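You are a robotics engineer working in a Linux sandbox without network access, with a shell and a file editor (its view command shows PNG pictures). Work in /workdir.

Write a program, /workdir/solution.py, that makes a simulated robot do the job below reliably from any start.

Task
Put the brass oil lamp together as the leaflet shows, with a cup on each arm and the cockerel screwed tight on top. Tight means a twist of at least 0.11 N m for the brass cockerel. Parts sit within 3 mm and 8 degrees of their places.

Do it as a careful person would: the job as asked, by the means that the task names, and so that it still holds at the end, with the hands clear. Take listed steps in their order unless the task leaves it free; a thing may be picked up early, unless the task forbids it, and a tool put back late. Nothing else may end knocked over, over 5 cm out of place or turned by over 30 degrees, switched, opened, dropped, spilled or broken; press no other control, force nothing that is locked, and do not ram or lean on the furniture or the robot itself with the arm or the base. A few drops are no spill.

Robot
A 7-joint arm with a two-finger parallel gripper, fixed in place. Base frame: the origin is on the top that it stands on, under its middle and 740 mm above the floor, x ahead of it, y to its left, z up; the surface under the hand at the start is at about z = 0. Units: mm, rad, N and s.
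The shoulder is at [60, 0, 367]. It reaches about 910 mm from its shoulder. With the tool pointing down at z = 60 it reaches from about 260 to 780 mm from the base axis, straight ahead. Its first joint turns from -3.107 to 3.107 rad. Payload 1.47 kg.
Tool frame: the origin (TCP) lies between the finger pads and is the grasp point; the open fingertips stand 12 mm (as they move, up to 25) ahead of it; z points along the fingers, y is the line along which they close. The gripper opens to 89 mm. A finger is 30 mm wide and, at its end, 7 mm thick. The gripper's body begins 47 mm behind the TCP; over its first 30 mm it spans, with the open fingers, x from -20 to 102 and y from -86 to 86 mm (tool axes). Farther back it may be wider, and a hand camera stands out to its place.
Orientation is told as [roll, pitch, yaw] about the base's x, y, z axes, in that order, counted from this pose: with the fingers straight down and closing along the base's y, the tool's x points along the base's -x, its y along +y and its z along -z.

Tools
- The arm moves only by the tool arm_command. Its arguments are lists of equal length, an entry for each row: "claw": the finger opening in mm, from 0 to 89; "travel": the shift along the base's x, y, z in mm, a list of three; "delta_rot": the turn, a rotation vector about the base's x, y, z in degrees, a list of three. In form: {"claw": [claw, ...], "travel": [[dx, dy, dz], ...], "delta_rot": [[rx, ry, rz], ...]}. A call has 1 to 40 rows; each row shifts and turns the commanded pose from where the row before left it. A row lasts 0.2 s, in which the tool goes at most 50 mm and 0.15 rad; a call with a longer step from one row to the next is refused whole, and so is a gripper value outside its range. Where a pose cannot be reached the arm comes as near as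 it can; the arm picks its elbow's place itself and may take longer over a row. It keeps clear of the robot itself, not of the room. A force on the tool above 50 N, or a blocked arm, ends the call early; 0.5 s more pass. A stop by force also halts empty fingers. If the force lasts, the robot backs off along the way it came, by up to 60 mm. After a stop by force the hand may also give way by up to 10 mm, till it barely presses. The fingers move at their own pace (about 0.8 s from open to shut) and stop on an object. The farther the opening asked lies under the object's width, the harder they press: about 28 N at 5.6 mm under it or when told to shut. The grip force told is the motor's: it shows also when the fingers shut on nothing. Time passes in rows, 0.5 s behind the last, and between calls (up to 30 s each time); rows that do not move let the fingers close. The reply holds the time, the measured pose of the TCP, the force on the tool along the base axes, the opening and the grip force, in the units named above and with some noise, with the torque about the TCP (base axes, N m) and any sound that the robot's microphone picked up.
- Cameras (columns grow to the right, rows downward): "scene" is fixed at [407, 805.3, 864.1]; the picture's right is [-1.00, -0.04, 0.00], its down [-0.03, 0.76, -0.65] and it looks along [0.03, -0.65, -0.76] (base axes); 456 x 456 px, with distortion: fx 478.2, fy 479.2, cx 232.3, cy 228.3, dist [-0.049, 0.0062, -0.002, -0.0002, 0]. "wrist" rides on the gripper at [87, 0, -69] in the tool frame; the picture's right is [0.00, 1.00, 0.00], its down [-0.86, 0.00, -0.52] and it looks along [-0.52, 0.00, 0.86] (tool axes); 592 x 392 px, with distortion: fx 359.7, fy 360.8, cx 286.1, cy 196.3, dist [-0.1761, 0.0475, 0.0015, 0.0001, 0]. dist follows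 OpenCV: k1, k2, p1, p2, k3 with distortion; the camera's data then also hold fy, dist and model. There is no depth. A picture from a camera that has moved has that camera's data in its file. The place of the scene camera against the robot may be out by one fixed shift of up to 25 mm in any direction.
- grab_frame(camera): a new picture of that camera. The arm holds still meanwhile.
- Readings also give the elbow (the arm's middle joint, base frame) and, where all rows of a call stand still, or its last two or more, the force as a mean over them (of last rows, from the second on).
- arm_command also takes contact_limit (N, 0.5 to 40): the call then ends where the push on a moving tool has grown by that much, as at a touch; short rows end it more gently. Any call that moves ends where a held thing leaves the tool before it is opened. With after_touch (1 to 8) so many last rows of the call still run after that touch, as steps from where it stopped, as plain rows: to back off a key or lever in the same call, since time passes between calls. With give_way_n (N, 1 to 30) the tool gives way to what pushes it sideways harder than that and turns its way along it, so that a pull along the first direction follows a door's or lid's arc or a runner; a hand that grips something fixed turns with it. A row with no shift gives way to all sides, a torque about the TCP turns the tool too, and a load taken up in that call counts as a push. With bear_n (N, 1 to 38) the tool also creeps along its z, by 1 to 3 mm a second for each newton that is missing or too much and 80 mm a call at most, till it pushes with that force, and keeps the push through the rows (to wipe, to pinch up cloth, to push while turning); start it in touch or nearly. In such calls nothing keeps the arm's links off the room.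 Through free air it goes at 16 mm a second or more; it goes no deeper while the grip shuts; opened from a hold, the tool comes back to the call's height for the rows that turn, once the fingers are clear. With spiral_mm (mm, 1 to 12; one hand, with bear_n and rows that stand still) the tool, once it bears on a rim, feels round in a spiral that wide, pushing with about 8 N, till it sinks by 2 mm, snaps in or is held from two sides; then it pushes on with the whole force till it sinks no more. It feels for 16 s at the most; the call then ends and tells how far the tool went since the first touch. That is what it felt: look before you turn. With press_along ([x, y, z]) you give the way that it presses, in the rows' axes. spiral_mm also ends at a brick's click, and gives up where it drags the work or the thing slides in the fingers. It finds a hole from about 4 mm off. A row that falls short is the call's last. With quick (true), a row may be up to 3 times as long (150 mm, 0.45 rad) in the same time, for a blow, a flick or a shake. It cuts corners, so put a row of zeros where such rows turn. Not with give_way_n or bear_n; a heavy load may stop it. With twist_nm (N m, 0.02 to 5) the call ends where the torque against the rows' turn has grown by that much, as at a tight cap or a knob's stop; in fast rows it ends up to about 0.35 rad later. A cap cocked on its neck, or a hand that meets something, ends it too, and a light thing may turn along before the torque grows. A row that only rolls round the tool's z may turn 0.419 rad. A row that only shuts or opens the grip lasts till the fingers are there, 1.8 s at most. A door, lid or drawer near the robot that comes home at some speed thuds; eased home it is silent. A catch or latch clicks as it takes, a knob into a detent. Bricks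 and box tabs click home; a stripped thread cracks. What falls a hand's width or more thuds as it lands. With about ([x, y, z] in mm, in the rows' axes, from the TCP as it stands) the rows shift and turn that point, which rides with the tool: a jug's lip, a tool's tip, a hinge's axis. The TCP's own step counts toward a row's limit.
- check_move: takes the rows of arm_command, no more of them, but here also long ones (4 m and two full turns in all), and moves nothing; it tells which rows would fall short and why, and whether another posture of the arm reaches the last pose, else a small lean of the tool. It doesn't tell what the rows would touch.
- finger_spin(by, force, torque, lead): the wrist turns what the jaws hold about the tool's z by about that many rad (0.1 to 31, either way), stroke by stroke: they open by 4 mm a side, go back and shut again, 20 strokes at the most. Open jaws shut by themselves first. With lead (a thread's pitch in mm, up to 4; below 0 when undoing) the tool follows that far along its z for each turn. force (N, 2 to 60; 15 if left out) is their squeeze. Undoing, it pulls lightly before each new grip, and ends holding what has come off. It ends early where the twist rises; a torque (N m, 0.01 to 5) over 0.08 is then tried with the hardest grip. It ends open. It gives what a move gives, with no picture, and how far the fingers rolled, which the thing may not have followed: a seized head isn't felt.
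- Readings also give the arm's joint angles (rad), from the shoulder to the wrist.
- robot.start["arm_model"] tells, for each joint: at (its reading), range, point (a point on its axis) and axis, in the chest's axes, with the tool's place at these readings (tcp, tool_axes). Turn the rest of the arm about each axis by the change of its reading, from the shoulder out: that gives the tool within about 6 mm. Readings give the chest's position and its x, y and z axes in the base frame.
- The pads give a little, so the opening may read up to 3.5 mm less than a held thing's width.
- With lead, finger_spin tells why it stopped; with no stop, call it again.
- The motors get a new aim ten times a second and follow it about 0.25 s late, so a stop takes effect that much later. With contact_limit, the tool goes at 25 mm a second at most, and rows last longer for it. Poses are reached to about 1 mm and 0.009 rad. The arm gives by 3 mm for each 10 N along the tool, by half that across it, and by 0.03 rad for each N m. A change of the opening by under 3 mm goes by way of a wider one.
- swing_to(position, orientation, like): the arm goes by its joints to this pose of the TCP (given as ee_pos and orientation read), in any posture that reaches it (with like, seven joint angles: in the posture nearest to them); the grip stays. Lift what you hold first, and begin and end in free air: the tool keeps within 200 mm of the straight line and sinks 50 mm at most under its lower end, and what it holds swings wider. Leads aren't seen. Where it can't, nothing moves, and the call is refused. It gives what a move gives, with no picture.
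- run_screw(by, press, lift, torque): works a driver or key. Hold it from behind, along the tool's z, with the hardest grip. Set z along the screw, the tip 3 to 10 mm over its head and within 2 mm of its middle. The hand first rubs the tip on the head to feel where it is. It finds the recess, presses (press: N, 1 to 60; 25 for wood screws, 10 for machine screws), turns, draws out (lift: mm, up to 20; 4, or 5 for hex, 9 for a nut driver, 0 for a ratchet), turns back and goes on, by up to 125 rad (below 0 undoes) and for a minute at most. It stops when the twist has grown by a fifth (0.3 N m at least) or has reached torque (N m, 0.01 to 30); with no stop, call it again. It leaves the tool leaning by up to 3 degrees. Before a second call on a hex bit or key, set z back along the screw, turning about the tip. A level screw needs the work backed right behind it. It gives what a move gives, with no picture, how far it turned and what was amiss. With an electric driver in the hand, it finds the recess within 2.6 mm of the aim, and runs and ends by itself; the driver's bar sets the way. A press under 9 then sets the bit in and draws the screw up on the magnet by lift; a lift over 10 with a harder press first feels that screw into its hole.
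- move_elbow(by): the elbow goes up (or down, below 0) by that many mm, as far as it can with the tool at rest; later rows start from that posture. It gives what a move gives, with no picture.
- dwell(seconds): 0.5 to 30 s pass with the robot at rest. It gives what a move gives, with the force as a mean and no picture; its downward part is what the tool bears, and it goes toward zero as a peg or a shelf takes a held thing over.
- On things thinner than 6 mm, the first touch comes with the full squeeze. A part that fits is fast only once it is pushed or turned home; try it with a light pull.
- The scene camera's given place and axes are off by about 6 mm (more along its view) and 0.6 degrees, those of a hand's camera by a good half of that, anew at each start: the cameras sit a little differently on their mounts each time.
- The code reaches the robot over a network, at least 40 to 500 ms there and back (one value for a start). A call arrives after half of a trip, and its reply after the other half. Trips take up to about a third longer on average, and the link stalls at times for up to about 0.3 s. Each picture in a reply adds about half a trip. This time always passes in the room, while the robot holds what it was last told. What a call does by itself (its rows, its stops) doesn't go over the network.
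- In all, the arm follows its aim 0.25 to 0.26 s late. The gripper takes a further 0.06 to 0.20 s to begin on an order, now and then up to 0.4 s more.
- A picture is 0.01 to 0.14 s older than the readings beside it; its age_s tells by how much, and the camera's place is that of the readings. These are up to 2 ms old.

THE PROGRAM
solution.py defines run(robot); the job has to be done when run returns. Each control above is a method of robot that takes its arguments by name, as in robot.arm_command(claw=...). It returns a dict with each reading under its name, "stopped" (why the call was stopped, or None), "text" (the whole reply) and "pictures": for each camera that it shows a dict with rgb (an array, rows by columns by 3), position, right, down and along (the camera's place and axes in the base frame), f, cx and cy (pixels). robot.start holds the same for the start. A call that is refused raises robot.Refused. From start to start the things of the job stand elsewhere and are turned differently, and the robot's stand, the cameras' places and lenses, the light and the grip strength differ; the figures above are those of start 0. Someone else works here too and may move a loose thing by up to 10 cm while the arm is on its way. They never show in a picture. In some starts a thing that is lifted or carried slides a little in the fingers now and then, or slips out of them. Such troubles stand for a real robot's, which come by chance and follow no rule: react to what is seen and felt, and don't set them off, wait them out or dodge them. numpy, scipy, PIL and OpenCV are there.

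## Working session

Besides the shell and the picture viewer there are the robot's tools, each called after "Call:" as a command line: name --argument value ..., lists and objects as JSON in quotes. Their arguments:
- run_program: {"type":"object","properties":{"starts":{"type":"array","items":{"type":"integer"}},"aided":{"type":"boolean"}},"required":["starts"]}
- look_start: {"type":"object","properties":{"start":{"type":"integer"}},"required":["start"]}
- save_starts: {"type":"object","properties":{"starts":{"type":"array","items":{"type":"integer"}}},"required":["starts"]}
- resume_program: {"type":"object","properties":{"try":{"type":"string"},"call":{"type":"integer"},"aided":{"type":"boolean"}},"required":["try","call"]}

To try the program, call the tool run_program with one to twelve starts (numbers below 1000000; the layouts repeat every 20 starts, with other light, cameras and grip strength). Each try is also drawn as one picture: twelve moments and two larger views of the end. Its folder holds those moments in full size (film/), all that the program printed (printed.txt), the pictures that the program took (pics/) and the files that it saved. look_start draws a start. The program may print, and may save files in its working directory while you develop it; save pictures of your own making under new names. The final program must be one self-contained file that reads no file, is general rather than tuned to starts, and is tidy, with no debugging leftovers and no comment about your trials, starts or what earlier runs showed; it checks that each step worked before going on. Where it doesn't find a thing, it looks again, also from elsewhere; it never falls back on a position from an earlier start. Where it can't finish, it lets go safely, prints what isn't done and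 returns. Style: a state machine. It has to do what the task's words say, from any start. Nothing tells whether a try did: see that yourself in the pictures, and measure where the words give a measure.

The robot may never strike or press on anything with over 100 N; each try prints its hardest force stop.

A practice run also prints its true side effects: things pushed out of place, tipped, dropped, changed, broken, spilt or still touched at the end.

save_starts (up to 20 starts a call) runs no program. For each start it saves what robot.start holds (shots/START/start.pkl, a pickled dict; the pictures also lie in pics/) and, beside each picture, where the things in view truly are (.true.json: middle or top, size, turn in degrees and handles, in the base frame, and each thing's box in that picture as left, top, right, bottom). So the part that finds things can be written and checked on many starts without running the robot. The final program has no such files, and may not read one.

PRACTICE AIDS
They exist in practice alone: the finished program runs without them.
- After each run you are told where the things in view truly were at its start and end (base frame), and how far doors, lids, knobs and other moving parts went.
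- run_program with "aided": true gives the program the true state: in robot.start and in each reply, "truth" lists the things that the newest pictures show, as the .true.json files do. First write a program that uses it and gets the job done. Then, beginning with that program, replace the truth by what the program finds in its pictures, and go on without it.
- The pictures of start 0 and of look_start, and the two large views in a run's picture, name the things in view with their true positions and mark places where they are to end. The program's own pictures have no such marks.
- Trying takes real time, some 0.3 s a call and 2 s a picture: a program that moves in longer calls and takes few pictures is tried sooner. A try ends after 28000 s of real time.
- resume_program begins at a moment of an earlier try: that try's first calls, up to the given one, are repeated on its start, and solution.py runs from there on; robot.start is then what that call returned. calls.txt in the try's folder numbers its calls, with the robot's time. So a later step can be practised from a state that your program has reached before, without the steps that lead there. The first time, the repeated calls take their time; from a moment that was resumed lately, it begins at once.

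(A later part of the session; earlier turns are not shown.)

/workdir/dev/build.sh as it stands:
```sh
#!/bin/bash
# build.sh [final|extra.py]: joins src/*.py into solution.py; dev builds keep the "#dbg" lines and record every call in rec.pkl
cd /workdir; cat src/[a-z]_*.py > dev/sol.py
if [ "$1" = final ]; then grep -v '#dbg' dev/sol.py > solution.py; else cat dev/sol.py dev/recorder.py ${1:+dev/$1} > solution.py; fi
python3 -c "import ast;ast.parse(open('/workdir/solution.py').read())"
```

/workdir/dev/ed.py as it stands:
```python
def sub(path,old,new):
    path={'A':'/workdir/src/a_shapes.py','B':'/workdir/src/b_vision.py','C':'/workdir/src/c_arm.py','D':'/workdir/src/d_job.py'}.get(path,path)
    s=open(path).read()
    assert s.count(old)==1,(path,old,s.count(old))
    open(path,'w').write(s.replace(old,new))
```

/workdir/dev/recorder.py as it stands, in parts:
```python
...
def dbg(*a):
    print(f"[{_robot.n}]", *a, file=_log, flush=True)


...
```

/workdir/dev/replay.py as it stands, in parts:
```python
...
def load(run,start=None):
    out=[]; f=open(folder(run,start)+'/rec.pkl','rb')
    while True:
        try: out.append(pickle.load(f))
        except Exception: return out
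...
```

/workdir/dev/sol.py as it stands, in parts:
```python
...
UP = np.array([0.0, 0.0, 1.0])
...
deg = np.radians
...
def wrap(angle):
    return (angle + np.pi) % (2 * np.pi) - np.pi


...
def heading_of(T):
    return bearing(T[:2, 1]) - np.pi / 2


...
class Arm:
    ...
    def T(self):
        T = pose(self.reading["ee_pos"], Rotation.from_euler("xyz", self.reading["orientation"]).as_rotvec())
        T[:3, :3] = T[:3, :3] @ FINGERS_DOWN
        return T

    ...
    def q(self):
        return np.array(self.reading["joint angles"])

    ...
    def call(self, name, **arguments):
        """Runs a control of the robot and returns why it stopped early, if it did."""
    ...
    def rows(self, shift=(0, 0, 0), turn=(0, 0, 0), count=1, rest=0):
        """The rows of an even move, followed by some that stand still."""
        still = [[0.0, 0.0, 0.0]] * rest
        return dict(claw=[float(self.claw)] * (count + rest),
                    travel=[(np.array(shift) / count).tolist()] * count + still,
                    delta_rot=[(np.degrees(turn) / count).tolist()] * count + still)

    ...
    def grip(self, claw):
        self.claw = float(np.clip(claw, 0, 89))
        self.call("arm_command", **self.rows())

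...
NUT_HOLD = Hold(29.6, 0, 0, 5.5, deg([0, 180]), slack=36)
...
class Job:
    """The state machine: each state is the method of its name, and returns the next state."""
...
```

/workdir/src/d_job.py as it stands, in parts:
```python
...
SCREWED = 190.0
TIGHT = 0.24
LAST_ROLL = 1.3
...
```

```bash
cd /workdir && sed -n 380,700p src/d_job.py; cat dev/recorder.py
```

```text
            else:
                aim, pace, limit = -5, 1.5, 5
            stopped = arm.line(self.over_seat(aim), pace, rest=1, contact_limit=limit)
            dbg(" ", stopped and stopped[:18], arm.T[:3, 3] - self.over_seat(0)[:3, 3], arm.reading["ft_force"])  #dbg
            if not stopped and aim < -3:
                return False
            if stopped and self.height() < 2:
                return True
            if before - self.height() < 1:
                self.follow_load()
                if self.height() < 2:
                    return True
                if not nudges:
                    return False
                arm.call("arm_command", **arm.rows(rest=7), bear_n=6, press_along=[0, 0, -1], **nudges.pop(0))
                dbg("  nudge", arm.T[:3, 3] - self.over_seat(0)[:3, 3], arm.reading["ft_force"], arm.reading["text"].splitlines()[-1])  #dbg
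                place = (arm.T @ arm.load[1])[:2, 3]
                if norm(place - self.seat[:2, 3]) > 8:
                    return False
                if self.height() < before - 2:
                    self.seat[:2, 3] = place
                if self.height() < 2:
                    return True
        return False

    def twist(self, angle, pace, torque):
        """Turns the tool clockwise, pressing lightly, until the twist has grown by torque.
        Returns how far it went and why it stopped early."""
        arm, before = self.arm, heading_of(self.arm.T)
        rows = arm.rows(turn=-angle * UP, count=int(angle / pace) + 1, rest=1)
        stopped = arm.call("arm_command", **rows, bear_n=5, twist_nm=torque)
        dbg(" ", stopped and stopped[:40], arm.T[:3, 3] - self.seat[:3, 3], arm.reading["ft_force"], arm.reading["ft_torque"], arm.q[6])  #dbg
        if "crack" in arm.reading["text"]:
            print("The thread cracked.")
        return angle / 2 + wrap(before - heading_of(arm.T) - angle / 2), stopped or ""

    def stroke(self, roll):
        """Screws on from a roll of the wrist until the cockerel is tight or the wrist can go no farther.
        Returns the roll that was reached."""
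        for _ in range(3):
            turn, stopped = self.twist(LAST_ROLL - roll, 0.12, TIGHT / 2)
            roll += turn
            if "torque" in stopped:
                turn, stopped = self.twist(0.4, 0.03, TIGHT)
                roll += turn
                self.tight = "torque" in stopped
            if stopped or roll > LAST_ROLL - 0.3:
                break
        return roll

    # ------------------------------------------------------------ states: finding the parts

    def survey(self):
        """Looks all round from high above the work, for the leaflet and the parts."""
        arm = self.arm
        self.rise(400)
        self.views = []
        for turn in deg(np.arange(30, 360, 60)):
            T = tool_pose(self.centre + 430 * UP, bearing(self.centre - arm.chain.shoulder) + turn, deg(-5))
            with suppress(NoWay):
                arm.travel((None, T, q) for _, _, q in arm.postures([(T, T)], [0], arm.opening))
                self.views.append(self.look())
        if not self.views:
            raise NoWay("no clear way to look at the table")
        if self.room.leaflet is None:
            self.room.leaflet = find_leaflet(self.views, self.centre)
        dbg("leaflet", self.room.leaflet[:2, 3], len(self.views))  #dbg
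        self.identify(self.views)
        return State.CHOOSE

    def search(self):
        """Looks for what is missing: where it was lost, then along the table. Failing that, all is surveyed anew."""
        places = [] if self.lost_at is None else [self.lost_at]
        places += [self.centre + x * self.room.leaflet[:3, 0] for x in (280, -280, 0, 520, -520)]
        self.lost_at = None
        for place in places:
            self.room.floor = 265.0 if "foot" in self.missing() else 80.0
            self.rise(self.room.floor + 25)
            with suppress(NoWay):
                views = self.look_round(place, 300 + 0.6 * self.room.floor, (-10, 5, -25, 20), 3)
                self.views += views
                self.identify(views)
            if not self.missing():
                return State.CHOOSE
        print(f"Not found: {', '.join(self.missing())}.")
        self.things[:] = [t for t in self.things if t not in self.loose()]
        self.setbacks += PATIENCE / 2
        return State.SURVEY if self.setbacks <= PATIENCE else State.GIVE_UP

    def calibrate(self):
        """Measures the foot from four sides, and with it the camera's error on its mount."""
        used = []
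        for height, distance, tilts in ((60, 290, (20, 10, 0)), (110, 270, (35, 25, 10)), (50, 270, (-5, 5, 15)),
                                        (120, 260, (30, 20, 10))):
            self.arm.aim_at(self.foot.position + height * UP, distance, ALL_ROUND, deg(tilts),
                            lambda h: sum(2.5 * max(0, 1 - abs(wrap(h - u)) / 1.7) for u in used))
            used.append(heading_of(self.arm.T))
            self.views.append(self.look())
        for reach in (5, 2):
            self.eye.fit(self.things, self.views, RESTING, reach=reach, calibrate=True)
            self.eye.calibrated = True
            for thing in self.things:
                thing.settle()
        dbg(self.eye.error * [1, 1, 1, 57, 57, 57], "; ".join(f"{t.kind} {t.position[:2]}" for t in self.things))  #dbg
        if self.eye.misses(self.foot, self.views[-1], self.loose()):
            self.eye, self.views, self.things[:] = Eye(), [], []
            return self.lose(self.foot)
        self.homes = [t.position.copy() for t in self.things]
        return State.CHOOSE

    # ------------------------------------------------------------ states: one part after the other

    def choose(self):
        """Takes the leaflet's next step, but first moves any part that is in its way or that it would cut off."""
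        if self.setbacks > PATIENCE:
            return State.GIVE_UP
        if self.missing():
            return State.SEARCH
        self.room.floor = 0.0
        if not self.eye.calibrated:
            return State.CALIBRATE
        if self.doubt:
            return State.VERIFY
        if self.named("cockerel").where == "lamp" and not self.tight:
            self.part = self.named("cockerel")
            return State.SCREW
        waiting = sorted(self.loose(), key=lambda t: (PARTS.index(t.kind), -abs(norm(t.position) - 480)))
        if not waiting:
            return State.INSPECT
        self.part = self.in_the_way_of(waiting[0]) or self.cut_off_by(waiting[0]) or waiting[0]
        self.early = self.part is not waiting[0]
        return State.MEASURE

    def measure(self):
        """Measures the next part from close by."""
        part = self.part
        self.views = self.look_round(part.middle, 170 + 1.5 * part.radius, (5, -10, 20, -25, 35), 3 - part.upright)
        seen, share = self.refit(part, reach=6)
        dbg(np.array([share]), seen.position, np.degrees(lean(seen.T)).round(1), seen.corners[:, 2].min())  #dbg
        if share < 0.55 or abs(seen.corners[:, 2].min()) > 4 or abs(lean(seen.T) - lean(part.T)) > deg(12):
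            return self.lose(part)
        part.T = seen.settle().T
        return State.PICK

    def pick(self):
        """Takes the part, after a last look from above it and another from between the fingers."""
        arm, part, others = self.arm, self.part, self.besides(self.part)
        self.hold, end, serves = arm.travel(self.pickings(part))
        over, grip = arm.T, inverse(end) @ part.T
        self.views.append(self.look())
        if self.eye.misses(part, self.views[-1], others, within=3):
            return self.lose(part)
        self.eye.fit([part], self.views, leeway(part), others, reach=2)
        dbg(part.position, (self.hold.width, self.hold.tilt), "heading", np.degrees([heading_of(end), tilt_of(end)]).round(), serves, arm.q)  #dbg
        end = part.settle().T @ inverse(grip)
        arm.grip(self.hold.opening)
        arm.line(end, pace=5, rest=1, contact_limit=5)
        dbg(arm.reading["stopped"], arm.T[:3, 3] - end[:3, 3])  #dbg
        there = not self.eye.misses(part, self.look(), others, within=5)
        arrived = norm(arm.T[:3, 3] - end[:3, 3]) < 3
        if not (there and arrived and self.close_on(self.hold)):
            self.fumbles[part.kind] += there
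            if there and not arrived:
                self.dead_ends.append(over)
            arm.grip(self.hold.opening)
            arm.back_off()
            return self.lose(part)
        view = self.look()
        grip = inverse(view.tool) @ part.T
        grip[1, 3] -= apply(grip, self.hold.height * UP)[1]
        part.T, part.where, arm.load = view.tool @ grip, "hand", (part, grip)
        self.likeness = Likeness(part, view)
        arm.back_off()
        self.follow_load()
        return State.CARRY if serves else State.PUT_DOWN

    def carry(self):
        """Brings the part over its seat, and checks that the lamp is still there."""
        self.seat = self.arm.travel(self.onto_lamp(self.part, self.hold, self.arm.load[1]))
        dbg("over", self.seat[:3, 3], self.arm.opening, np.degrees(heading_of(self.arm.T)).round(), self.arm.q)  #dbg
        if self.eye.misses(self.lamp(), self.follow_load(), self.loose() + [self.part]):
            self.room.avoid(self.foot.position, 170, ROD_TOP)
            self.lose(self.foot)
            return State.PUT_DOWN
        return State.LOWER if self.likeness.is_telling(self.arm.load[1]) else State.PUT_DOWN

    def lower(self):
        """Lines the part up with its rod or peg and slides it down."""
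        arm, depth = self.arm, depth_of(self.part.kind)
        arm.line(self.over_seat(depth + 5), pace=5, contact_limit=5)
        arm.settle(self.over_seat(depth + 5), within=0.6)
        if not self.sink():
            raise Trouble(f"the {self.part.kind} does not go to its seat")
        return State.RELEASE

    def release(self):
        """Lets go of the part on the lamp and draws the hand straight up."""
        arm, part = self.arm, self.part
        self.seat[:3, 3] = min(self.seats(part.kind), key=lambda place: norm(place - self.seat[:3, 3]))
        self.let_go("lamp")
        arm.line(raised(arm.T, max(depth_of(part.kind), part.height) + 30), pace=10)
        arm.grip(89)
        return State.VERIFY

    def verify(self):
        """Measures the lamp anew, and checks that the last part sits on it."""
        part, foot, self.doubt = self.part, self.foot, False
        self.views = self.look_round(foot.position + 120 * UP, 260, (30, 20, 10, -5))
        lamp = self.lamp(without=part)
        share, _ = self.eye.fit([lamp], self.views, RESTING * [1, 1, 1, 1, 1, 0.01], self.loose() + [part], reach=4)
        shift = (lamp.position - foot.position) * [1, 1, 0]
        dbg("lamp", share, lamp.position, shift)  #dbg
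        if share[0] < 0.45:
            return self.lose(foot)
        for thing in [foot, *self.seated()]:
            thing.T = pose(shift * (0.5 if norm(shift) < 1.5 else 1)) @ thing.T
        for thing in self.seated():
            if (thing is part or thing.kind == "branch") and not self.sits(thing):
                return self.lose(thing)
        return State.CHOOSE

    def screw(self):
        """Takes the cockerel by its nut from straight above and turns it, half a turn a grip, until it is tight."""
        arm, bird, grip = self.arm, self.part, NUT_HOLD.grips[0]
        self.seat = raised(pose(self.foot.position), SCREWED)
        self.setbacks += 1
        paths = [(raised(end, 75), end) for end in bird.T @ inverse(NUT_HOLD.grips)]
        ways = sorted(arm.postures(paths, [0, 0], NUT_HOLD.opening, [bird]), key=lambda way: abs(way[2][6] + 0.7))
        end = arm.travel((paths[k][1], paths[k][0], q) for _, k, q in ways)
        arm.grip(NUT_HOLD.opening)
        arm.line(end, pace=5, rest=1, contact_limit=5)
        posture = arm.q
        for _ in range(24):
            if posture[6] < LAST_ROLL - 0.2:
                arm.settle(end, within=0.5)
                if not self.close_on(NUT_HOLD):
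                    raise Trouble("the fingers did not close on the cockerel's nut")
                held = inverse(arm.T) @ bird.T
                posture[6] = self.stroke(posture[6])
                turned = arm.T @ held
                height = np.clip(turned[2, 3], SCREWED, SEAT["cockerel"]) - SCREWED
                bird.T = raised(self.seat, height) @ spin(bearing(turned[:2, 0]))
                arm.grip(NUT_HOLD.opening)
            if self.tight or posture[6] < 0.2:
                break
            posture[6] -= np.pi
            end = pose(bird.position) @ spin(heading_of(arm.T) + np.pi) @ inverse(grip)
            arm.swing(end, posture)
        dbg("screwed", self.tight, bird.position - self.seat[:3, 3])  #dbg
        arm.back_off()
        arm.grip(89)
        return State.VERIFY

    def inspect(self):
        """Checks the branch, the cockerel and the cups, which hide and hold the rest, and takes the hand clear."""
        self.views = self.look_round(self.foot.position + 130 * UP, 280, (30, 20, 10, -5), 3)
        for thing in self.seated():
            if thing.kind in ("branch", "cockerel", "cup") and not self.sits(thing):
                return self.lose(thing)
        if not self.tight:
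            return State.CHOOSE
        self.rise(330)
        print("The lamp is assembled.")
        return State.FINISH

    # ------------------------------------------------------------ states: when something has gone wrong

    def dropped(self):
        """Takes the hand away from where it lost its part."""
        self.part.T = pose(self.arm.T[:3, 3])
        state = self.lose(self.part)
        self.arm.back_off()
        return state

    def recover(self):
        """Backs away as the hand came, and puts down what it holds."""
        arm, self.doubt = self.arm, self.part is not None
        if not arm.load:
            arm.grip(arm.opening + 20)
        arm.back_off()
        if arm.load:
            self.follow_load()
            return State.PUT_DOWN
        self.rise(290)
        return State.SURVEY if self.room.leaflet is None else State.CHOOSE

    def put_down(self):
        """Sets the held part on a free spot of the table."""
        arm, part = self.arm, self.part
        self.seat = arm.travel(self.onto_table(part, self.hold, arm.load[1]))
        self.follow_load()
        arm.line(self.over_seat(8), pace=5, contact_limit=5)
        arm.line(self.over_seat(-25), pace=1.5, contact_limit=4)
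        self.let_go("table")
        self.rise(part.corners[:, 2].max() + 30)
        self.setbacks += 0.5
        return State.CHOOSE if part.upright else self.lose(part)

    def give_up(self):
        """Lets go safely, takes the hand clear and says what is not done."""
        arm = self.arm
        if arm.load:
            with suppress(Trouble, Slipped):
                arm.back_off()
                self.put_down()
        with suppress(Trouble, Slipped):
            if arm.load:
                arm.line(raised(arm.T, -arm.T[2, 3]), pace=5, contact_limit=4)
        arm.load = None
        with suppress(Trouble):
            arm.grip(arm.opening + 20)
            self.rise(330)
        undone = list((Counter(PARTS[1:]) - Counter(t.kind for t in self.seated())).elements())
        print(f"Not on the lamp: {', '.join(undone) or 'nothing'}.")
        print("The cockerel is tight." if self.tight else "The cockerel is not screwed tight.")
        return State.FINISH


def run(robot):
    Job(robot).run()


class _Rec:
    def __init__(self, robot):
        import pickle
        self._r, self.start, self.Refused = robot, robot.start, robot.Refused
        self._f, self._p, self.n = open("rec.pkl", "wb"), pickle, 0
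        pickle.dump(("start", {}, dict(robot.start)), self._f)

    def __getattr__(self, name):
        def call(**k):
            self.n += 1
            try:
                out = getattr(self._r, name)(**k)
            except self.Refused as e:
                self._p.dump((name, k, str(e)), self._f); self._f.flush()
                raise
            self._p.dump((name, k, dict(out)), self._f); self._f.flush()
            return out
        return call


def dbg(*a):
    print(f"[{_robot.n}]", *a, file=_log, flush=True)


def checkpoint(job, state):
    import pickle
    keep = dict(state=state.name, n=_robot.n, things=[(t.kind, t.T, t.where) for t in job.things],
                part=None if job.part not in job.things else job.things.index(job.part),
                error=job.eye.error, calibrated=job.eye.calibrated, leaflet=job.room.leaflet, fixed=job.room.fixed, fence=job.room.fence,
                claw=job.arm.claw, grip=job.arm.load[1] if job.arm.load else None,
                start={k: v for k, v in _robot.start.items()} if not _robot.n else None,
                extra={k: v for k, v in vars(job).items() if k in ("seat", "homes", "centre", "lost_at", "tight", "early", "setbacks", "fumbles", "doubt")},
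                hold=job.hold and vars(job.hold), haven=job.arm.haven, clutter=job.room.clutter, foot=job.foot and job.foot.T, likeness=job.likeness and vars(job.likeness))
    pickle.dump(keep, _marks); _marks.flush()


RESUME = None


def run(robot):
    global _robot, _log, _marks
    np.set_printoptions(precision=2, suppress=True, linewidth=200)
    _log, _marks = open("log.txt", "w"), open("marks.pkl", "wb")
    _robot = _Rec(robot)
    if RESUME is None:
        return Job(_robot).run()
    import pickle, base64
    first, k = pickle.loads(base64.b64decode(RESUME))
    now = dict(robot.start)
    first["pictures"]["wrist"]["rgb"] = np.zeros((392, 592, 3), np.uint8)
    _robot.start = first
    job = Job(_robot)
    job.arm.reading = now
    if "ee_pos" not in now:
        job.arm.call("dwell", seconds=0.5)
    for kind, T, where in k["things"]:
        job.things.append(Thing(kind, T, where))
        if kind == "foot":
            job.foot = job.things[-1]
    job.part = None if k["part"] is None else job.things[k["part"]]
    job.eye.error, job.eye.calibrated = k["error"], k["calibrated"]
    job.room.leaflet, job.room.fixed, job.room.fence = k["leaflet"], k["fixed"], k["fence"]
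    job.arm.claw = k["claw"]
    job.arm.load = None if k["grip"] is None else (job.part, k["grip"])
    vars(job).update(k["extra"])
    job.room.clutter, job.arm.haven = k["clutter"], k.get("haven")
    if isinstance(k["hold"], dict):
        job.hold = Hold.__new__(Hold)
        vars(job.hold).update(k["hold"])
    if job.foot is None and k["foot"] is not None:
        job.foot = Thing("foot", k["foot"])
    if k["likeness"]:
        job.likeness = Likeness.__new__(Likeness)
        vars(job.likeness).update(k["likeness"])
    exec(k.get("tweak", ""), globals(), locals())
    job.run(State[k["state"]])
```

```bash
cd /workdir && cat src/a_shapes.py
```

```text
"""Assembles the brass oil lamp: pan, column, branch and bead go down the rod of the foot,
the cockerel is screwed on top, and a cup goes on each arm.

Parts are found and measured by fitting their outlines in the hand camera's pictures.
Lengths are in mm, angles in rad; a pose is a 4 x 4 matrix in the base frame.
"""
import itertools
from collections import Counter
from contextlib import suppress
from copy import copy
from enum import Enum

import cv2
import numpy as np
from scipy.sparse.csgraph import dijkstra
from scipy.spatial import cKDTree
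from scipy.spatial.transform import Rotation

UP = np.array([0.0, 0.0, 1.0])
FINGERS_DOWN = np.diag([-1.0, 1.0, -1.0])
deg = np.radians


class Trouble(Exception):
    """A step did not go as planned."""


class Slipped(Exception):
    """The part is no longer between the fingers."""


class NoWay(Trouble):
    """The arm has no clear way to where it should go."""


# ---------------------------------------------------------------- geometry

def pose(position=(0, 0, 0), turn=(0, 0, 0)):
    T = np.eye(4)
    T[:3, :3] = Rotation.from_rotvec(turn).as_matrix()
    T[:3, 3] = position
    return T


def spin(angle):
    return pose(turn=angle * UP)


def raised(T, height):
    return pose(height * UP) @ T


def apply(T, points):
    return np.asarray(points) @ T[:3, :3].T + T[:3, 3]


def inverse(T):
    return np.linalg.inv(T)


def turn_between(A, B):
    """The rotation vector, in base axes, that takes the axes of A to those of B."""
    return Rotation.from_matrix(B[..., :3, :3] @ np.swapaxes(A[..., :3, :3], -1, -2)).as_rotvec()


def norm(v):
    return np.linalg.norm(v, axis=-1)


def wrap(angle):
    return (angle + np.pi) % (2 * np.pi) - np.pi


def bearing(v):
    return np.arctan2(v[1], v[0])


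def lean(T):
    """How far the z axis of T is from the vertical."""
    return np.arccos(np.clip(T[2, 2], -1, 1))


def tool_pose(position, heading, tilt):
    """Fingers down, then swung forward by tilt; a positive tilt brings the camera lower."""
    T = pose(position) @ spin(heading) @ pose(turn=(0, -tilt, 0))
    T[:3, :3] = T[:3, :3] @ FINGERS_DOWN
    return T


def heading_of(T):
    return bearing(T[:2, 1]) - np.pi / 2


def tilt_of(T):
    return np.arctan2(-T[2, 0], -T[2, 2])


def grid(*axes):
    return np.array(list(itertools.product(*axes)), float)


# ---------------------------------------------------------------- shapes, as lists of convex pieces

def turned(profile, sides=32, x=0.0):
    a = np.arange(sides) * 2 * np.pi / sides
    rings = [np.c_[x + r * np.cos(a), r * np.sin(a), np.full(sides, z)] for r, z in profile]
    return [np.vstack(pair) for pair in zip(rings, rings[1:])]


def tube(path, radius):
    a = np.arange(10) * 2 * np.pi / 10
    along = np.gradient(np.array(path, float), axis=0)
    along /= norm(along)[:, None]
    rings = [np.c_[x - dz * radius * np.cos(a), radius * np.sin(a), z + dx * radius * np.cos(a)]
             for (x, z), (dx, dz) in zip(path, along)]
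    return [np.vstack(pair) for pair in zip(rings, rings[1:])]


def plate(corners, half):
    return np.array([(x, y, z) for y in (-half, half) for x, z in corners], float)


ROD_TOP = 205.0
PEG_RADIUS, PEG_FOOT, PEG_TOP = 64.0, 10.0, 21.5
ARM_ANGLES = np.arange(3) * 2 * np.pi / 3
PEGS = np.array([apply(spin(a), (PEG_RADIUS, 0, PEG_FOOT)) for a in ARM_ANGLES])
BRANCH_ARM = (tube([(13, 12), (22, 17.5), (30, 17.5), (45, 6), (60, 5)], 3.8)
              + turned([(8.5, 1.5), (12.2, 9), (12.2, PEG_FOOT), (3.7, PEG_FOOT), (3.7, PEG_TOP)],
                       20, PEG_RADIUS))
SHAPES = {
    "foot": turned([(62.1, 0), (62.3, 3.5), (56, 5), (55.4, 9.3), (50, 9.7), (42.8, 19.4), (30, 24), (16.5, 31.6),
                    (14.4, 35), (18.2, 40), (3.8, 40), (3.8, 202.5), (2.5, ROD_TOP)], 48),
    "pan": turned([(47, 0), (55, 3.5), (61.3, 12.1), (68.1, 13.4), (68.1, 14.3), (60, 14), (52, 5), (44, 3), (13, 3),
                   (13, 22)], 48),
    "column": turned([(16.2, 0), (16.3, 3.5), (10.5, 6.6), (18, 15.5), (19, 20.6), (16.1, 27.7), (11.1, 35.4),
                      (8.8, 52), (13.4, 54.8), (9.8, 58.2), (14.1, 62), (14.1, 66)]),
    "branch": turned([(13.7, 0), (13.7, 26)]) + [apply(spin(a), p) for a in ARM_ANGLES for p in BRANCH_ARM],
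    "bead": turned([(14.1, 0), (14.1, 2.6), (8.8, 5.9), (15.2, 13), (17, 17.6), (15.6, 22), (8.3, 29.4), (14, 33.3),
                    (14.1, 36)]),
    "cockerel": turned([(14.8, 0), (14.8, 14.8), (12.5, 17.6), (3, 22)]) + [plate(p, 4.9) for p in (
        [(-3.8, 22), (4.1, 22), (4.3, 27.5), (-4.1, 27.5)],
        [(-4.1, 27.5), (4.3, 27.5), (11.9, 31.6), (16.2, 38.3), (-1, 42.5), (-14.3, 33)],
        [(16.2, 38.3), (16.3, 50.4), (5.5, 45.5), (-1, 42.5)],
        [(-1, 42.5), (-8.1, 46.5), (-20.5, 42), (-14.3, 33)],
        [(-8.1, 46.5), (-20.5, 42), (-26.7, 56.8), (-18.7, 64.7), (-12.9, 62.3)],
        [(16.3, 50.4), (23.8, 58.4), (18.9, 64.1), (11.9, 67.5), (9.8, 61.3), (5.5, 45.5)])],
    "cup": turned([(11.9, 0), (11.8, 13.6), (18.8, 18.3), (21.7, 23.9), (23.1, 34)]),
}
PARTS = ["foot", "pan", "column", "branch", "bead", "cockerel", "cup", "cup", "cup"]
SEAT = {"pan": 40.0, "column": 62.0, "branch": 128.0, "bead": 154.0, "cockerel": 199.0}
# The turns that make a part look different, and those (about x and y) by which it can lie after a fall.
SPINS = {"branch": deg(np.arange(0, 120, 12)), "cockerel": deg(np.arange(0, 360, 15))}
RESTS = {"column": deg([(95, 0), (180, 0)]), "bead": deg([(80, 0)]), "cup": deg([(67, 0), (180, 0)]),
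         "cockerel": deg([(101, 0), (-101, 0), (0, 81), (0, -78)])}
WAVY = {"pan": 1.3}
LEAFLET_WIDTH, LEAFLET_DEPTH, LEAFLET_HEIGHT = 424.0, 175.0, 265.0


def skin(pieces, spacing):
    """Points about so far apart all over a shape."""
    points = []
    for piece in pieces:
        half = len(piece) // 2
        loops = [np.vstack([np.linspace(a, b, int(norm(piece - np.roll(piece, 1, 0))[1:half].max() / spacing) + 2)
                            for a, b in zip(loop, np.roll(loop, -1, 0))]) for loop in (piece[:half], piece[half:])]
        points.append(np.linspace(*loops, int(norm(loops[0] - loops[1]).max() / spacing) + 2).reshape(-1, 3))
    points = np.vstack(points)
    return points[np.unique(np.round(points / spacing), axis=0, return_index=True)[1]]


SKINS = {kind: skin(pieces, 6.0) for kind, pieces in SHAPES.items()}


class Thing:
    """A part and where it is: on the "table", in the "hand" or on the "lamp"."""

    def __init__(self, kind, T, where="table", pieces=None):
        self.kind, self.T, self.where = kind, T, where
        self.pieces = pieces or SHAPES[kind]
        points = np.vstack(SHAPES[kind])
        self.radius, self.height = norm(points[:, :2]).max(), points[:, 2].max()

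    def at(self, T):
        return Thing(self.kind, T, self.where, self.pieces)

    @property
    def position(self):
        return self.T[:3, 3]

    @property
    def middle(self):
        return apply(self.T, (0, 0, min(self.height / 2, 34)))

    @property
    def corners(self):
        return apply(self.T, np.vstack(self.pieces))

    @property
    def upright(self):
        return lean(self.T) < 0.3

    @property
    def spins(self):
        return SPINS.get(self.kind, [0.0]) if abs(self.T[2, 2]) > 0.9 else SPINS["cockerel"]

    def spun(self, angle):
        """Turned about the vertical through its middle."""
        return self.at(pose(self.middle) @ spin(angle) @ pose(-self.middle) @ self.T)

    def settle(self):
        """Rests it on the table, quite upright if it nearly is."""
        if self.upright:
            self.T = pose(self.position) @ spin(bearing(self.T[:2, 0]))
        self.T = raised(self.T, -self.corners[:, 2].min())
        return self


def fingertip(opening):
    """How far the fingertips stand ahead of the TCP."""
    return np.sqrt(66.0 ** 2 - (opening / 2 - 5.5) ** 2) - 41.0


def finger_boxes(opening):
    """Pads, their backs and the knuckles, as (low corner, high corner) in the tool frame."""
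    y, z = opening / 2, fingertip(opening)
    one = np.array([[(-15, y, z - 49), (15, y + 7, z)],
                    [(-9, y + 7, z - 49), (9, y + 14, z - 6)],
                    [(-14, y + 2, z - 62), (14, y + 24, z - 40)]])
    return np.vstack([one, np.sort(one * [1, -1, 1], axis=1)])


def body_boxes(opening):
    """Links, housing, counterweight, camera with its stalk, and wrist."""
    y, z = 50 + 0.42 * opening, fingertip(opening) - 64
    return np.array([[(-8, -y, -85), (8, -opening / 2, z)], [(-8, opening / 2, -85), (8, y, z)],
                     [(-25, -52, -90), (25, 52, -49)], [(-35, -50, -151), (35, 50, -90)],
                     [(-54, -18, -119), (-30, 18, -83)],
                     [(73, -14, -100), (101, 14, -65)], [(73, -14, -95), (110, 14, -78)],
                     [(30, -6, -130), (80, 6, -90)], [(-40, -45, -295), (40, 45, -151)]], float)


def box_corners(boxes):
    return boxes[:, grid((0, 1), (0, 1), (0, 1)).astype(int), np.arange(3)]
```

```bash
cd /workdir && for r in 022 023 024; do echo == $r; cat runs/${r}_start76/printed.txt | cut -c1-220; done; grep -n -A28 "SCREW" runs/021_start76/log.txt | cut -c1-200 | head -60
```

```text
== 022
[246.5, -331.3, 219.3] 65.0
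clockwise [(-167.7, 0.16), (-168.1, 0.19), (-168.2, 0.12), (-168.5, 0.16), (-168.8, 0.15)]
anticlockwise [(-168.8, 0.08), (-168.5, -0.2), (-167.6, -0.04), (-167.3, -0.01), (-167.0, -0.16), (-166.1, 0.03), (-165.8, -0.13), (-165.4, -0.17), (-164.9, -0.1), (-164.4, 0.0), (-163.9, -0.13), (-163.3, -0.14), (-162.8
== 023
-133.6809 28.6
clockwise [(-135.3, 0.01), (-137.6, 0.01), (-139.4, 0.0), (-141.3, -0.01), (-143.5, 0.0), (-145.6, 0.0), (-147.6, 0.01), (-149.3, 0.02), (-151.6, 0.01), (-153.3, -0.01), (-155.5, 0.03), (-157.6, 0.03), (-159.3, 0.05), (-
anticlockwise [(168.4, 0.02), (170.8, 0.09), (172.6, 0.06), (174.3, -0.09), (175.9, -0.16), (177.8, -0.18), (179.8, -0.16), (-178.2, -0.14), (-176.0, -0.15), (-174.1, -0.13), (-172.1, -0.14), (-170.0, -0.12), (-167.9, -0
== 024
-149.6 [0.06, -0.03, 0.0, 0.05] [ 0.3 -0.4  0.3] 28.6 {'foot': 149.0, 'branch': -46.0, 'cockerel': 30.0}
-153.3 [0.02, -0.08, 0.02, -0.02] [-0.2  0.   0.3] 28.6 {'foot': 149.0, 'branch': -46.0, 'cockerel': 27.0}
-157.4 [-0.01, -0.05, 0.0, -0.02] [0.2 0.1 0.2] 28.6 {'foot': 149.0, 'branch': -46.0, 'cockerel': 23.0}
-161.5 [0.16, 0.12, 0.1, 0.11] [0.4 0.2 0. ] 28.6 {'foot': 149.0, 'branch': -46.0, 'cockerel': 18.0}
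-165.3 [0.17, 0.07, 0.13, 0.08] [-0.2  0.1  0.4] 28.6 {'foot': 149.0, 'branch': -46.0, 'cockerel': 15.0}
-169.0 [0.09, 0.08, 0.15, 0.08] [-0.3  0.  -0. ] 28.6 {'foot': 149.0, 'branch': -46.0, 'cockerel': 11.0}
-173.0 [0.22, 0.26, 0.04, 0.14] [ 0.  -0.1  0.2] 28.6 {'foot': 149.0, 'branch': -46.0, 'cockerel': 7.0}
-176.8 [0.32, 0.22, 0.14, 0.12] [ 2.4  2.  -0.3] 28.6 {'foot': 149.0, 'branch': -46.0, 'cockerel': 3.0}
179.2 [0.22, 0.17, 0.11, 0.21] [ 0.1 -0.6 -3.2] 28.6 {'foot': 149.0, 'branch': -46.0, 'cockerel': 0.0}
175.0 [0.35, 0.27, 0.26, 0.17] [ 0.  -0.6 -2.6] 28.6 {'foot': 149.0, 'branch': -46.0, 'cockerel': -3.0}
171.1 [0.3, 0.2, 0.22, 0.26] [ 0.8 -0.6 -2.6] 29.3 {'foot': 149.0, 'branch': -47.0, 'cockerel': -3.0}
167.1 [0.19, 0.16, 0.14, 0.1] [ 0.8 -0.8  0. ] 29.4 {'foot': 149.0, 'branch': -47.0, 'cockerel': -4.0}
163.0 [0.21, 0.2, 0.06, 0.07] [-1.   0.2 -0.2] 29.9 {'foot': 149.0, 'branch': -47.0, 'cockerel': -4.0}
158.8 [0.2, 0.09, 0.15, 0.07] [ 0.5 -0.6  0.4] 29.9 {'foot': 149.0, 'branch': -47.0, 'cockerel': -4.0}
154.7 [0.18, 0.06, 0.08, 0.02] [-0.4  0.1  0.2] 29.9 {'foot': 149.0, 'branch': -47.0, 'cockerel': -4.0}
[{'name': 'brass cockerel', 'centre': [245.0, -331.0, 224.0], 'size': [51.0, 29.0, 68.0], 'yaw': -4.0, 'tilt': 0, 'foot_top_z': [190.0, 258.0]}]
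158.2 [-0.14, -0.05, -0.11, -0.04] [ 2.   0.2 -0.1] 29.9 {'foot': 149.0, 'branch': -47.0, 'cockerel': -4.0}
162.2 [-0.14, -0.1, -0.12, -0.07] [-0.   0.9  3. ] 29.9 {'foot': 149.0, 'branch': -47.0, 'cockerel': -4.0}
166.4 [-0.07, -0.07, 0.01, -0.02] [-0.6  0.4  2.8] 29.8 {'foot': 149.0, 'branch': -47.0, 'cockerel': -4.0}
170.5 [-0.01, 0.06, 0.02, 0.1] [-0.4  0.2  0. ] 29.3 {'foot': 149.0, 'branch': -47.0, 'cockerel': -4.0}
174.6 [0.02, 0.15, 0.02, 0.11] [-0.6  0.1  0.8] 28.7 {'foot': 149.0, 'branch': -47.0, 'cockerel': -4.0}
177.7 [-0.35, -0.19, -0.19, -0.11] [-0.6  0.1  0.2] 28.7 {'foot': 149.0, 'branch': -47.0, 'cockerel': -3.0}
-178.0 [-0.37, -0.15, -0.13, -0.05] [0.4 0.3 0.4] 28.7 {'foot': 149.0, 'branch': -47.0, 'cockerel': 0.0}
-174.0 [-0.3, -0.18, -0.14, -0.05] [ 0.1 -0.2  0.4] 28.7 {'foot': 149.0, 'branch': -46.0, 'cockerel': 4.0}
143:[165] SCREW cockerel 325.7
144-[169] width 28.7 25.9 [0.3, -1.0, 0.2] [-0.05, 0.0, -0.03]
145-[170]   None [ 0.96  0.2  36.6 ] [1.8, 3.9, 7.0] [0.1, 0.1, 0.01] 1.257
146-[173] width 29.0 25.7 [1.1, -2.1, -0.5] [-0.01, -0.02, 0.0]
147-[174]   None [ 0.56  0.   35.7 ] [2.4, 2.4, 6.2] [0.06, 0.05, 0.0] 1.265
148-[177] width 28.5 25.3 [1.3, -1.1, -0.3] [0.0, -0.03, 0.04]
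149-[178]   None [ 0.66 -0.1  35.  ] [2.1, 2.0, 4.2] [0.07, 0.07, -0.03] 1.276
150-[181] width 28.7 26.2 [2.0, -0.8, -0.4] [-0.02, -0.03, 0.01]
151-[182]   None [ 0.76  0.4  34.3 ] [2.9, 0.5, 4.2] [0.07, 0.03, 0.01] 1.271
152-[185] width 28.9 25.5 [0.8, -1.1, -0.1] [-0.03, -0.03, -0.03]
153-[186]   None [ 0.86  0.2  33.9 ] [1.7, 3.2, 6.7] [0.07, 0.06, 0.05] 1.274
154-[189] width 28.8 25.7 [1.9, -1.5, 0.0] [-0.06, -0.02, 0.0]
155-[190]   None [ 0.76  0.1  33.4 ] [1.3, 0.0, 6.0] [0.08, 0.1, 0.05] 1.272
156-[193] width 28.8 25.7 [2.2, -2.2, -0.6] [-0.04, -0.01, -0.02]
157-[194]   None [ 0.26 -0.2  32.7 ] [2.1, -0.1, 3.8] [0.05, 0.04, 0.03] 1.276
158-[197] width 29.0 25.8 [0.5, -0.6, -0.3] [-0.01, -0.05, 0.01]
159-[198]   None [ 0.06 -0.3  32.4 ] [1.2, -0.1, 4.1] [0.07, 0.04, 0.05] 1.272
160-[201] width 28.8 25.7 [1.1, -0.5, -0.2] [-0.01, -0.03, 0.03]
161-[202]   None [ 0.46 -0.1  31.5 ] [2.5, 0.8, 4.4] [0.09, 0.11, 0.03] 1.278
162-[205] width 29.0 25.8 [0.2, -0.7, 0.2] [0.03, -0.12, -0.02]
163-[206]   None [ 0.46 -0.1  30.7 ] [1.2, 1.1, 6.3] [0.1, -0.01, -0.04] 1.283
164-[209] width 28.8 26.2 [1.0, -0.4, 0.5] [-0.06, 0.02, 0.04]
165-[210]   None [ 0.66  0.   29.6 ] [2.2, 0.3, 4.4] [0.12, 0.04, 0.03] 1.29
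166-[213] width 28.4 25.9 [1.4, -1.6, 0.0] [-0.04, -0.06, -0.07]
167-[214]   None [ 0.46 -0.1  29.6 ] [0.8, 1.0, 6.5] [0.09, 0.05, -0.01] 1.292
168-[217] width 28.6 25.7 [2.0, -1.3, 0.1] [-0.08, 0.02, 0.01]
169-[218]   stopped in row 6: the torque grew by the [ 0.06 -0.1  29.8 ] [0.2, -0.2, 0.2] [0.01, 0.02, -0.11] -1.349
170-[219]   stopped in row 5: the torque grew by the [ 0.06  0.   29.8 ] [0.6, -0.1, 0.0] [-0.03, -0.11, -0.06] -1.26
171-[220] screwed True [0. 0. 0.]
```

```bash
cd /workdir && for d in runs/021_start*; do echo == $d; grep -B7 "screwed" $d/log.txt | cut -c1-170 | tail -5; done; ls runs/021_start76; 
```

```text
== runs/021_start60
[250]   None [ 0.85 -1.22 30.1 ] [-2.3, -2.4, 5.7] [0.01, 0.05, -0.01] 1.208
[253] width 28.7 27.8 [-1.8, -0.7, 0.2] [0.06, 0.03, 0.02]
[254]   stopped in row 19: the torque grew by th [ 1.05 -0.42 30.1 ] [0.2, -0.4, -0.1] [-0.04, 0.0, -0.03] 0.047
[255]   stopped in row 5: the torque grew by the [ 1.05 -0.42 30.1 ] [0.8, 0.0, 0.8] [-0.02, 0.01, -0.18] 0.155
[256] screwed True [0. 0. 0.]
== runs/021_start61
[259]   None [ 0.48 -0.28 31.2 ] [-2.2, -1.1, 4.3] [0.05, 0.06, 0.05] 1.283
[265] width 28.8 27.9 [-0.9, -0.9, 1.3] [-0.1, -0.04, -0.02]
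[266]   stopped in row 22: the torque grew by th [ 0.38  0.02 31.  ] [-0.3, -1.0, 0.1] [0.04, 0.03, -0.12] 0.557
[267]   stopped in row 6: the torque grew by the [ 0.38  0.02 31.  ] [-0.2, 0.8, 1.2] [0.04, -0.01, -0.06] 0.686
[268] screwed True [0.   0.   0.69]
== runs/021_start64
[238]   None [ 0.63 -0.47 29.3 ] [-0.3, -2.0, 5.4] [0.04, 0.09, -0.03] 1.283
[243] width 29.0 27.3 [2.0, 0.7, -0.2] [0.15, -0.01, 0.0]
[244]   stopped in row 4: the torque grew by the [ 0.23 -0.07 29.7 ] [1.2, 1.0, 0.9] [-0.05, -0.11, -0.12] -1.655
[245]   stopped in row 5: the torque grew by the [ 0.23 -0.07 29.7 ] [0.3, -0.4, 0.1] [0.05, -0.04, -0.14] -1.531
[246] screwed True [0. 0. 0.]
== runs/021_start65
[220]   None [ 0.26 -0.12 29.8 ] [-1.8, -0.8, 5.2] [0.03, 0.15, 0.03] 1.265
[224] width 28.7 27.9 [-1.6, -1.4, 1.1] [0.08, 0.07, 0.02]
[225]   stopped in row 6: the torque grew by the [-0.04  0.38 30.  ] [0.2, -0.7, 0.2] [0.0, -0.08, -0.17] -1.342
[226]   stopped in row 4: the torque grew by the [-0.04  0.38 29.9 ] [-0.7, 0.1, -0.7] [0.05, -0.02, -0.1] -1.25
[227] screwed True [0. 0. 0.]
== runs/021_start66
[227]   None [ 0.24 -0.01 31.1 ] [-3.2, -0.4, 5.0] [0.03, 0.03, -0.02] 1.281
[233] width 28.7 27.5 [1.2, 0.6, 0.0] [-0.01, -0.01, -0.01]
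[234]   stopped in row 27: the torque grew by th [-0.16  0.39 29.9 ] [0.1, 0.8, 0.5] [-0.04, -0.05, -0.1] 1.087
[235]   stopped in row 5: the torque grew by the [-0.06  0.39 29.9 ] [0.6, 0.1, 0.1] [0.05, 0.02, -0.14] 1.201
[236] screwed True [0.   0.   0.11]
== runs/021_start68
[253]   None [ 0.98 -0.86 29.4 ] [1.2, -5.1, 6.7] [-0.09, 0.11, 0.03] 1.197
[259] width 28.5 27.9 [0.0, 1.1, 0.0] [0.04, 0.05, -0.02]
[260]   stopped in row 7: the torque grew by the [-0.02 -0.16 30.  ] [0.1, 0.0, 1.3] [-0.06, -0.04, 0.03] -1.288
[261]   stopped in row 9: the torque grew by the [ 0.08 -0.26 30.  ] [0.4, -0.1, 0.9] [0.05, 0.07, 0.0] -1.07
[262] screwed True [0. 0. 0.]
== runs/021_start71
[220]   None [ 0.8 -0.3 30. ] [-2.4, -0.8, 6.4] [-0.06, 0.03, -0.08] 1.009
[223] width 28.8 28.0 [0.7, 0.6, -0.1] [0.0, -0.01, 0.06]
[224]   stopped in row 23: the torque grew by th [ 0.9 -0.3 29.5] [0.4, 1.0, 0.4] [-0.05, -0.06, -0.11] 0.454
[225]   stopped in row 5: the torque grew by the [ 0.9 -0.3 29.5] [1.3, 0.5, 0.2] [-0.07, -0.06, -0.01] 0.557
[226] screwed True [0. 0. 0.]
== runs/021_start72
[252]   None [ 0.08 -0.33 29.8 ] [-2.6, -1.6, 4.7] [-0.02, 0.05, 0.05] 1.286
[255] width 28.8 28.6 [-0.7, -0.4, 0.0] [0.04, 0.02, 0.0]
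[256]   stopped in row 10: the torque grew by th [-0.02 -0.03 29.9 ] [-0.7, 0.5, 0.6] [0.09, -0.01, -0.13] -0.942
[257]   stopped in row 5: the torque grew by the [-0.02 -0.03 29.9 ] [0.9, 0.0, 0.7] [-0.03, -0.03, -0.13] -0.841
[258] screwed True [0. 0. 0.]
== runs/021_start73
[234]   None [ 0.33  0.52 30.6 ] [-1.8, 1.9, 6.3] [-0.03, 0.04, 0.04] 1.29
[237] width 28.9 27.8 [0.8, 0.8, -0.2] [-0.08, -0.01, 0.0]
[238]   stopped in row 11: the torque grew by th [-0.17 -0.18 30.1 ] [-0.7, 1.0, -0.3] [-0.05, -0.01, -0.07] -0.763
[239]   stopped in row 8: the torque grew by the [-0.17  0.02 30.  ] [0.2, -1.0, 0.5] [0.0, -0.02, -0.13] -0.569
[240] screwed True [0.   0.   0.35]
== runs/021_start74
[217]   None [ 0.36  0.27 30.6 ] [-1.6, -1.2, 6.2] [0.04, 0.07, 0.06] 1.051
[220] width 28.8 28.3 [0.2, -0.2, -0.1] [-0.01, 0.02, -0.03]
[221]   stopped in row 26: the torque grew by th [ 0.56  0.27 30.5 ] [0.2, 0.1, 1.1] [0.07, 0.02, -0.12] 0.737
[222]   stopped in row 6: the torque grew by the [ 0.46  0.17 30.4 ] [0.0, -0.5, 0.8] [0.01, 0.05, -0.04] 0.852
[223] screwed True [0.   0.   0.38]
== runs/021_start75
[230]   None [ 0.44 -0.03 29.5 ] [-1.2, -1.6, 4.4] [-0.08, 0.13, 0.0] 1.309
[233] width 28.8 28.0 [1.1, 1.0, -0.1] [-0.06, -0.04, 0.03]
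[234]   stopped in row 8: the torque grew by the [ 0.44  0.37 29.8 ] [1.7, -0.3, 0.0] [0.1, -0.06, -0.12] -1.077
[235]   stopped in row 5: the torque grew by the [ 0.74  0.37 29.7 ] [0.9, 0.6, 1.0] [-0.04, -0.06, -0.1] -0.972
[236] screwed True [0. 0. 0.]
== runs/021_start76
[214]   None [ 0.46 -0.1  29.6 ] [0.8, 1.0, 6.5] [0.09, 0.05, -0.01] 1.292
[217] width 28.6 25.7 [2.0, -1.3, 0.1] [-0.08, 0.02, 0.01]
[218]   stopped in row 6: the torque grew by the [ 0.06 -0.1  29.8 ] [0.2, -0.2, 0.2] [0.01, 0.02, -0.11] -1.349
[219]   stopped in row 5: the torque grew by the [ 0.06  0.   29.8 ] [0.6, -0.1, 0.0] [-0.03, -0.11, -0.06] -1.26
[220] screwed True [0. 0. 0.]
calls.txt
film
film.png
log.txt
marks.pkl
pics
printed.txt
rec.pkl
solution.py
```

```bash
cd /workdir && cat dev/ed.py && python3 - <<'E'
import pickle
s=pickle.load(open('runs/021_start76/rec.pkl','rb'))[2]
print(s['arm_model']['range'])
E
cat dev/resume.py; sed -n 160,175p runs/021_start76/calls.txt | cut -c1-200
```

```text
def sub(path,old,new):
    path={'A':'/workdir/src/a_shapes.py','B':'/workdir/src/b_vision.py','C':'/workdir/src/c_arm.py','D':'/workdir/src/d_job.py'}.get(path,path)
    s=open(path).read()
    assert s.count(old)==1,(path,old,s.count(old))
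    open(path,'w').write(s.replace(old,new))
[[-3.05433, 3.05433], [-2.02458, 2.05949], [-3.05433, 3.05433], [-0.05236, 3.15905], [-3.05433, 3.05433], [-1.65806, 3.10669], [-3.05433, 3.05433]]
# resume.py run start n: builds solution.py so that it takes up the state machine at the mark made after call n
import sys,pickle,base64,subprocess
from replay import folder
d=folder(sys.argv[1],sys.argv[2]); f=open(d+'/marks.pkl','rb'); M=[]
while True:
    try: M.append(pickle.load(f))
    except EOFError: break
if len(sys.argv)<4: print([(m['n'],m['state']) for m in M]); sys.exit()
k=[m for m in M if m['n']==int(sys.argv[3])][int(sys.argv[4]) if len(sys.argv)>4 else 0]
first=pickle.load(open(f'/workdir/dev/first_{sys.argv[2]}.pkl','rb')) if M[0]['start'] is None else M[0]['start']
if 'rgb' in first['pictures']['wrist'] and M[0]['start'] is not None: pass
first=dict(first); first['pictures']={'wrist':{a:b for a,b in first['pictures']['wrist'].items() if a!='rgb'}}; k['start']=None
subprocess.run('/workdir/dev/build.sh')
s=open('/workdir/solution.py').read().replace('RESUME = None','RESUME = '+repr(base64.b64encode(pickle.dumps((first,k)))))
open('/workdir/solution.py','w').write(s); print(k['state'])
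160 319.0 s arm_command
161 320.7 s arm_command
162 323.0 s swing_to
163 323.2 s grab_frame
164 325.7 s swing_to
165 325.9 s grab_frame
166 329.4 s swing_to
167 330.8 s arm_command
168 334.9 s arm_command
169 336.5 s arm_command
170 342.3 s arm_command
171 344.1 s arm_command
172 348.5 s swing_to
173 350.1 s arm_command
174 356.5 s arm_command
175 358.5 s arm_command
```

```bash
cd /workdir/dev && python3 - <<'E'
from ed import sub
s=open('/workdir/src/d_job.py').read()
a=s.index('    def twist(self, angle, pace, torque):'); b=s.index('    # ------------------------------------------------------------ states: finding the parts')
new='''    def twist(self, angle, pace, rest=0, **options):
        """Turns the tool clockwise, at pace rad a row. Returns how far it went and why it stopped early."""
        arm, before = self.arm, heading_of(self.arm.T)
        stopped = arm.call("arm_command", **arm.rows(turn=-angle * UP, count=int(angle / pace) + 1, rest=rest), **options)
        dbg(" ", stopped and stopped[:40], arm.T[:3, 3] - self.seat[:3, 3], arm.reading["ft_force"], arm.reading["ft_torque"], arm.q[6], arm.opening)  #dbg
        if "crack" in arm.reading["text"]:
            print("The thread cracked.")
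        return angle / 2 + wrap(before - heading_of(arm.T) - angle / 2), stopped or ""

    def tighten(self):
        """Turns the seated cockerel on in small steps, until its twist is well above the one asked for or the fingers
        begin to slip round the nut. The twist is the mean of three steps. Returns how far the tool went."""
        arm, opening = self.arm, self.arm.opening
        turn, readings, twist = 0.0, [], 0.0
        while len(readings) < 9 and twist < 2 * TIGHT and arm.opening < opening + 0.5:
            turn += self.twist(deg(4), 0.04)[0]
            readings.append(arm.reading["ft_torque"][2])
            twist = max(twist, sum(readings[-3:]) / 3)
        self.tight = twist > 1.5 * TIGHT
        dbg("twist", round(twist, 2), readings)  #dbg
        return turn

    def stroke(self, roll):
        """Screws on from a roll of the wrist, pressing lightly, until the cockerel is seated or the wrist can go
        no farther. Returns the roll that was reached."""
        for _ in range(3):
            turn, stopped = self.twist(LAST_ROLL - roll, 0.12, rest=1, bear_n=5, twist_nm=TIGHT)
            roll += turn + (self.tighten() if "torque" in stopped else 0)
            if stopped or roll > LAST_ROLL - 0.3:
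                break
        return roll

'''
open('/workdir/src/d_job.py','w').write(s[:a]+new+s[b:])
sub('D','TIGHT = 0.24','TIGHT = 0.11')
E
cd /workdir/dev && python3 resume.py 021 76
```

```text
[(0, 'SURVEY'), (13, 'CHOOSE'), (13, 'CALIBRATE'), (21, 'CHOOSE'), (21, 'MEASURE'), (25, 'PICK'), (34, 'CARRY'), (37, 'LOWER'), (44, 'RELEASE'), (47, 'VERIFY'), (51, 'CHOOSE'), (51, 'MEASURE'), (55, 'PICK'), (64, 'CARRY'), (67, 'LOWER'), (75, 'RELEASE'), (78, 'VERIFY'), (82, 'CHOOSE'), (82, 'MEASURE'), (86, 'PICK'), (95, 'CARRY'), (97, 'LOWER'), (103, 'RELEASE'), (106, 'VERIFY'), (110, 'CHOOSE'), (110, 'MEASURE'), (116, 'PICK'), (125, 'CARRY'), (128, 'LOWER'), (133, 'RELEASE'), (136, 'VERIFY'), (140, 'CHOOSE'), (140, 'MEASURE'), (144, 'PICK'), (153, 'CARRY'), (156, 'LOWER'), (158, 'RELEASE'), (161, 'VERIFY'), (165, 'CHOOSE'), (165, 'SCREW'), (222, 'VERIFY'), (226, 'CHOOSE'), (226, 'MEASURE'), (230, 'PICK'), (240, 'CARRY'), (242, 'LOWER'), (246, 'RELEASE'), (249, 'VERIFY'), (253, 'CHOOSE'), (253, 'MEASURE'), (258, 'PICK'), (267, 'CARRY'), (270, 'LOWER'), (274, 'RELEASE'), (277, 'VERIFY'), (281, 'CHOOSE'), (281, 'MEASURE'), (286, 'PICK'), (295, 'CARRY'), (298, 'LOWER'), (302, 'RELEASE'), (305, 'VERIFY'), (309, 'CHOOSE'), (309, 'INSPECT')]
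```

```bash
cd /workdir && cat > dev/undo.py <<'E'


_tighten = Job.tighten


def _undo(self):
    turn = _tighten(self)
    if self.tight and not hasattr(self, "undone"):
        self.undone, arm, out = True, self.arm, []
        arm.grip(NUT_HOLD.opening)
        arm.grip(0)
        for _ in range(12):
            arm.call("arm_command", **arm.rows(turn=deg(3) * UP, count=2))
            out.append(arm.reading["ft_torque"][2])
            turn -= deg(3)
        dbg("UNDO", out)
        self.tight = False
    return turn


Job.tighten = _undo
E
dev/build.sh undo.py
```

```text
(no output)
```

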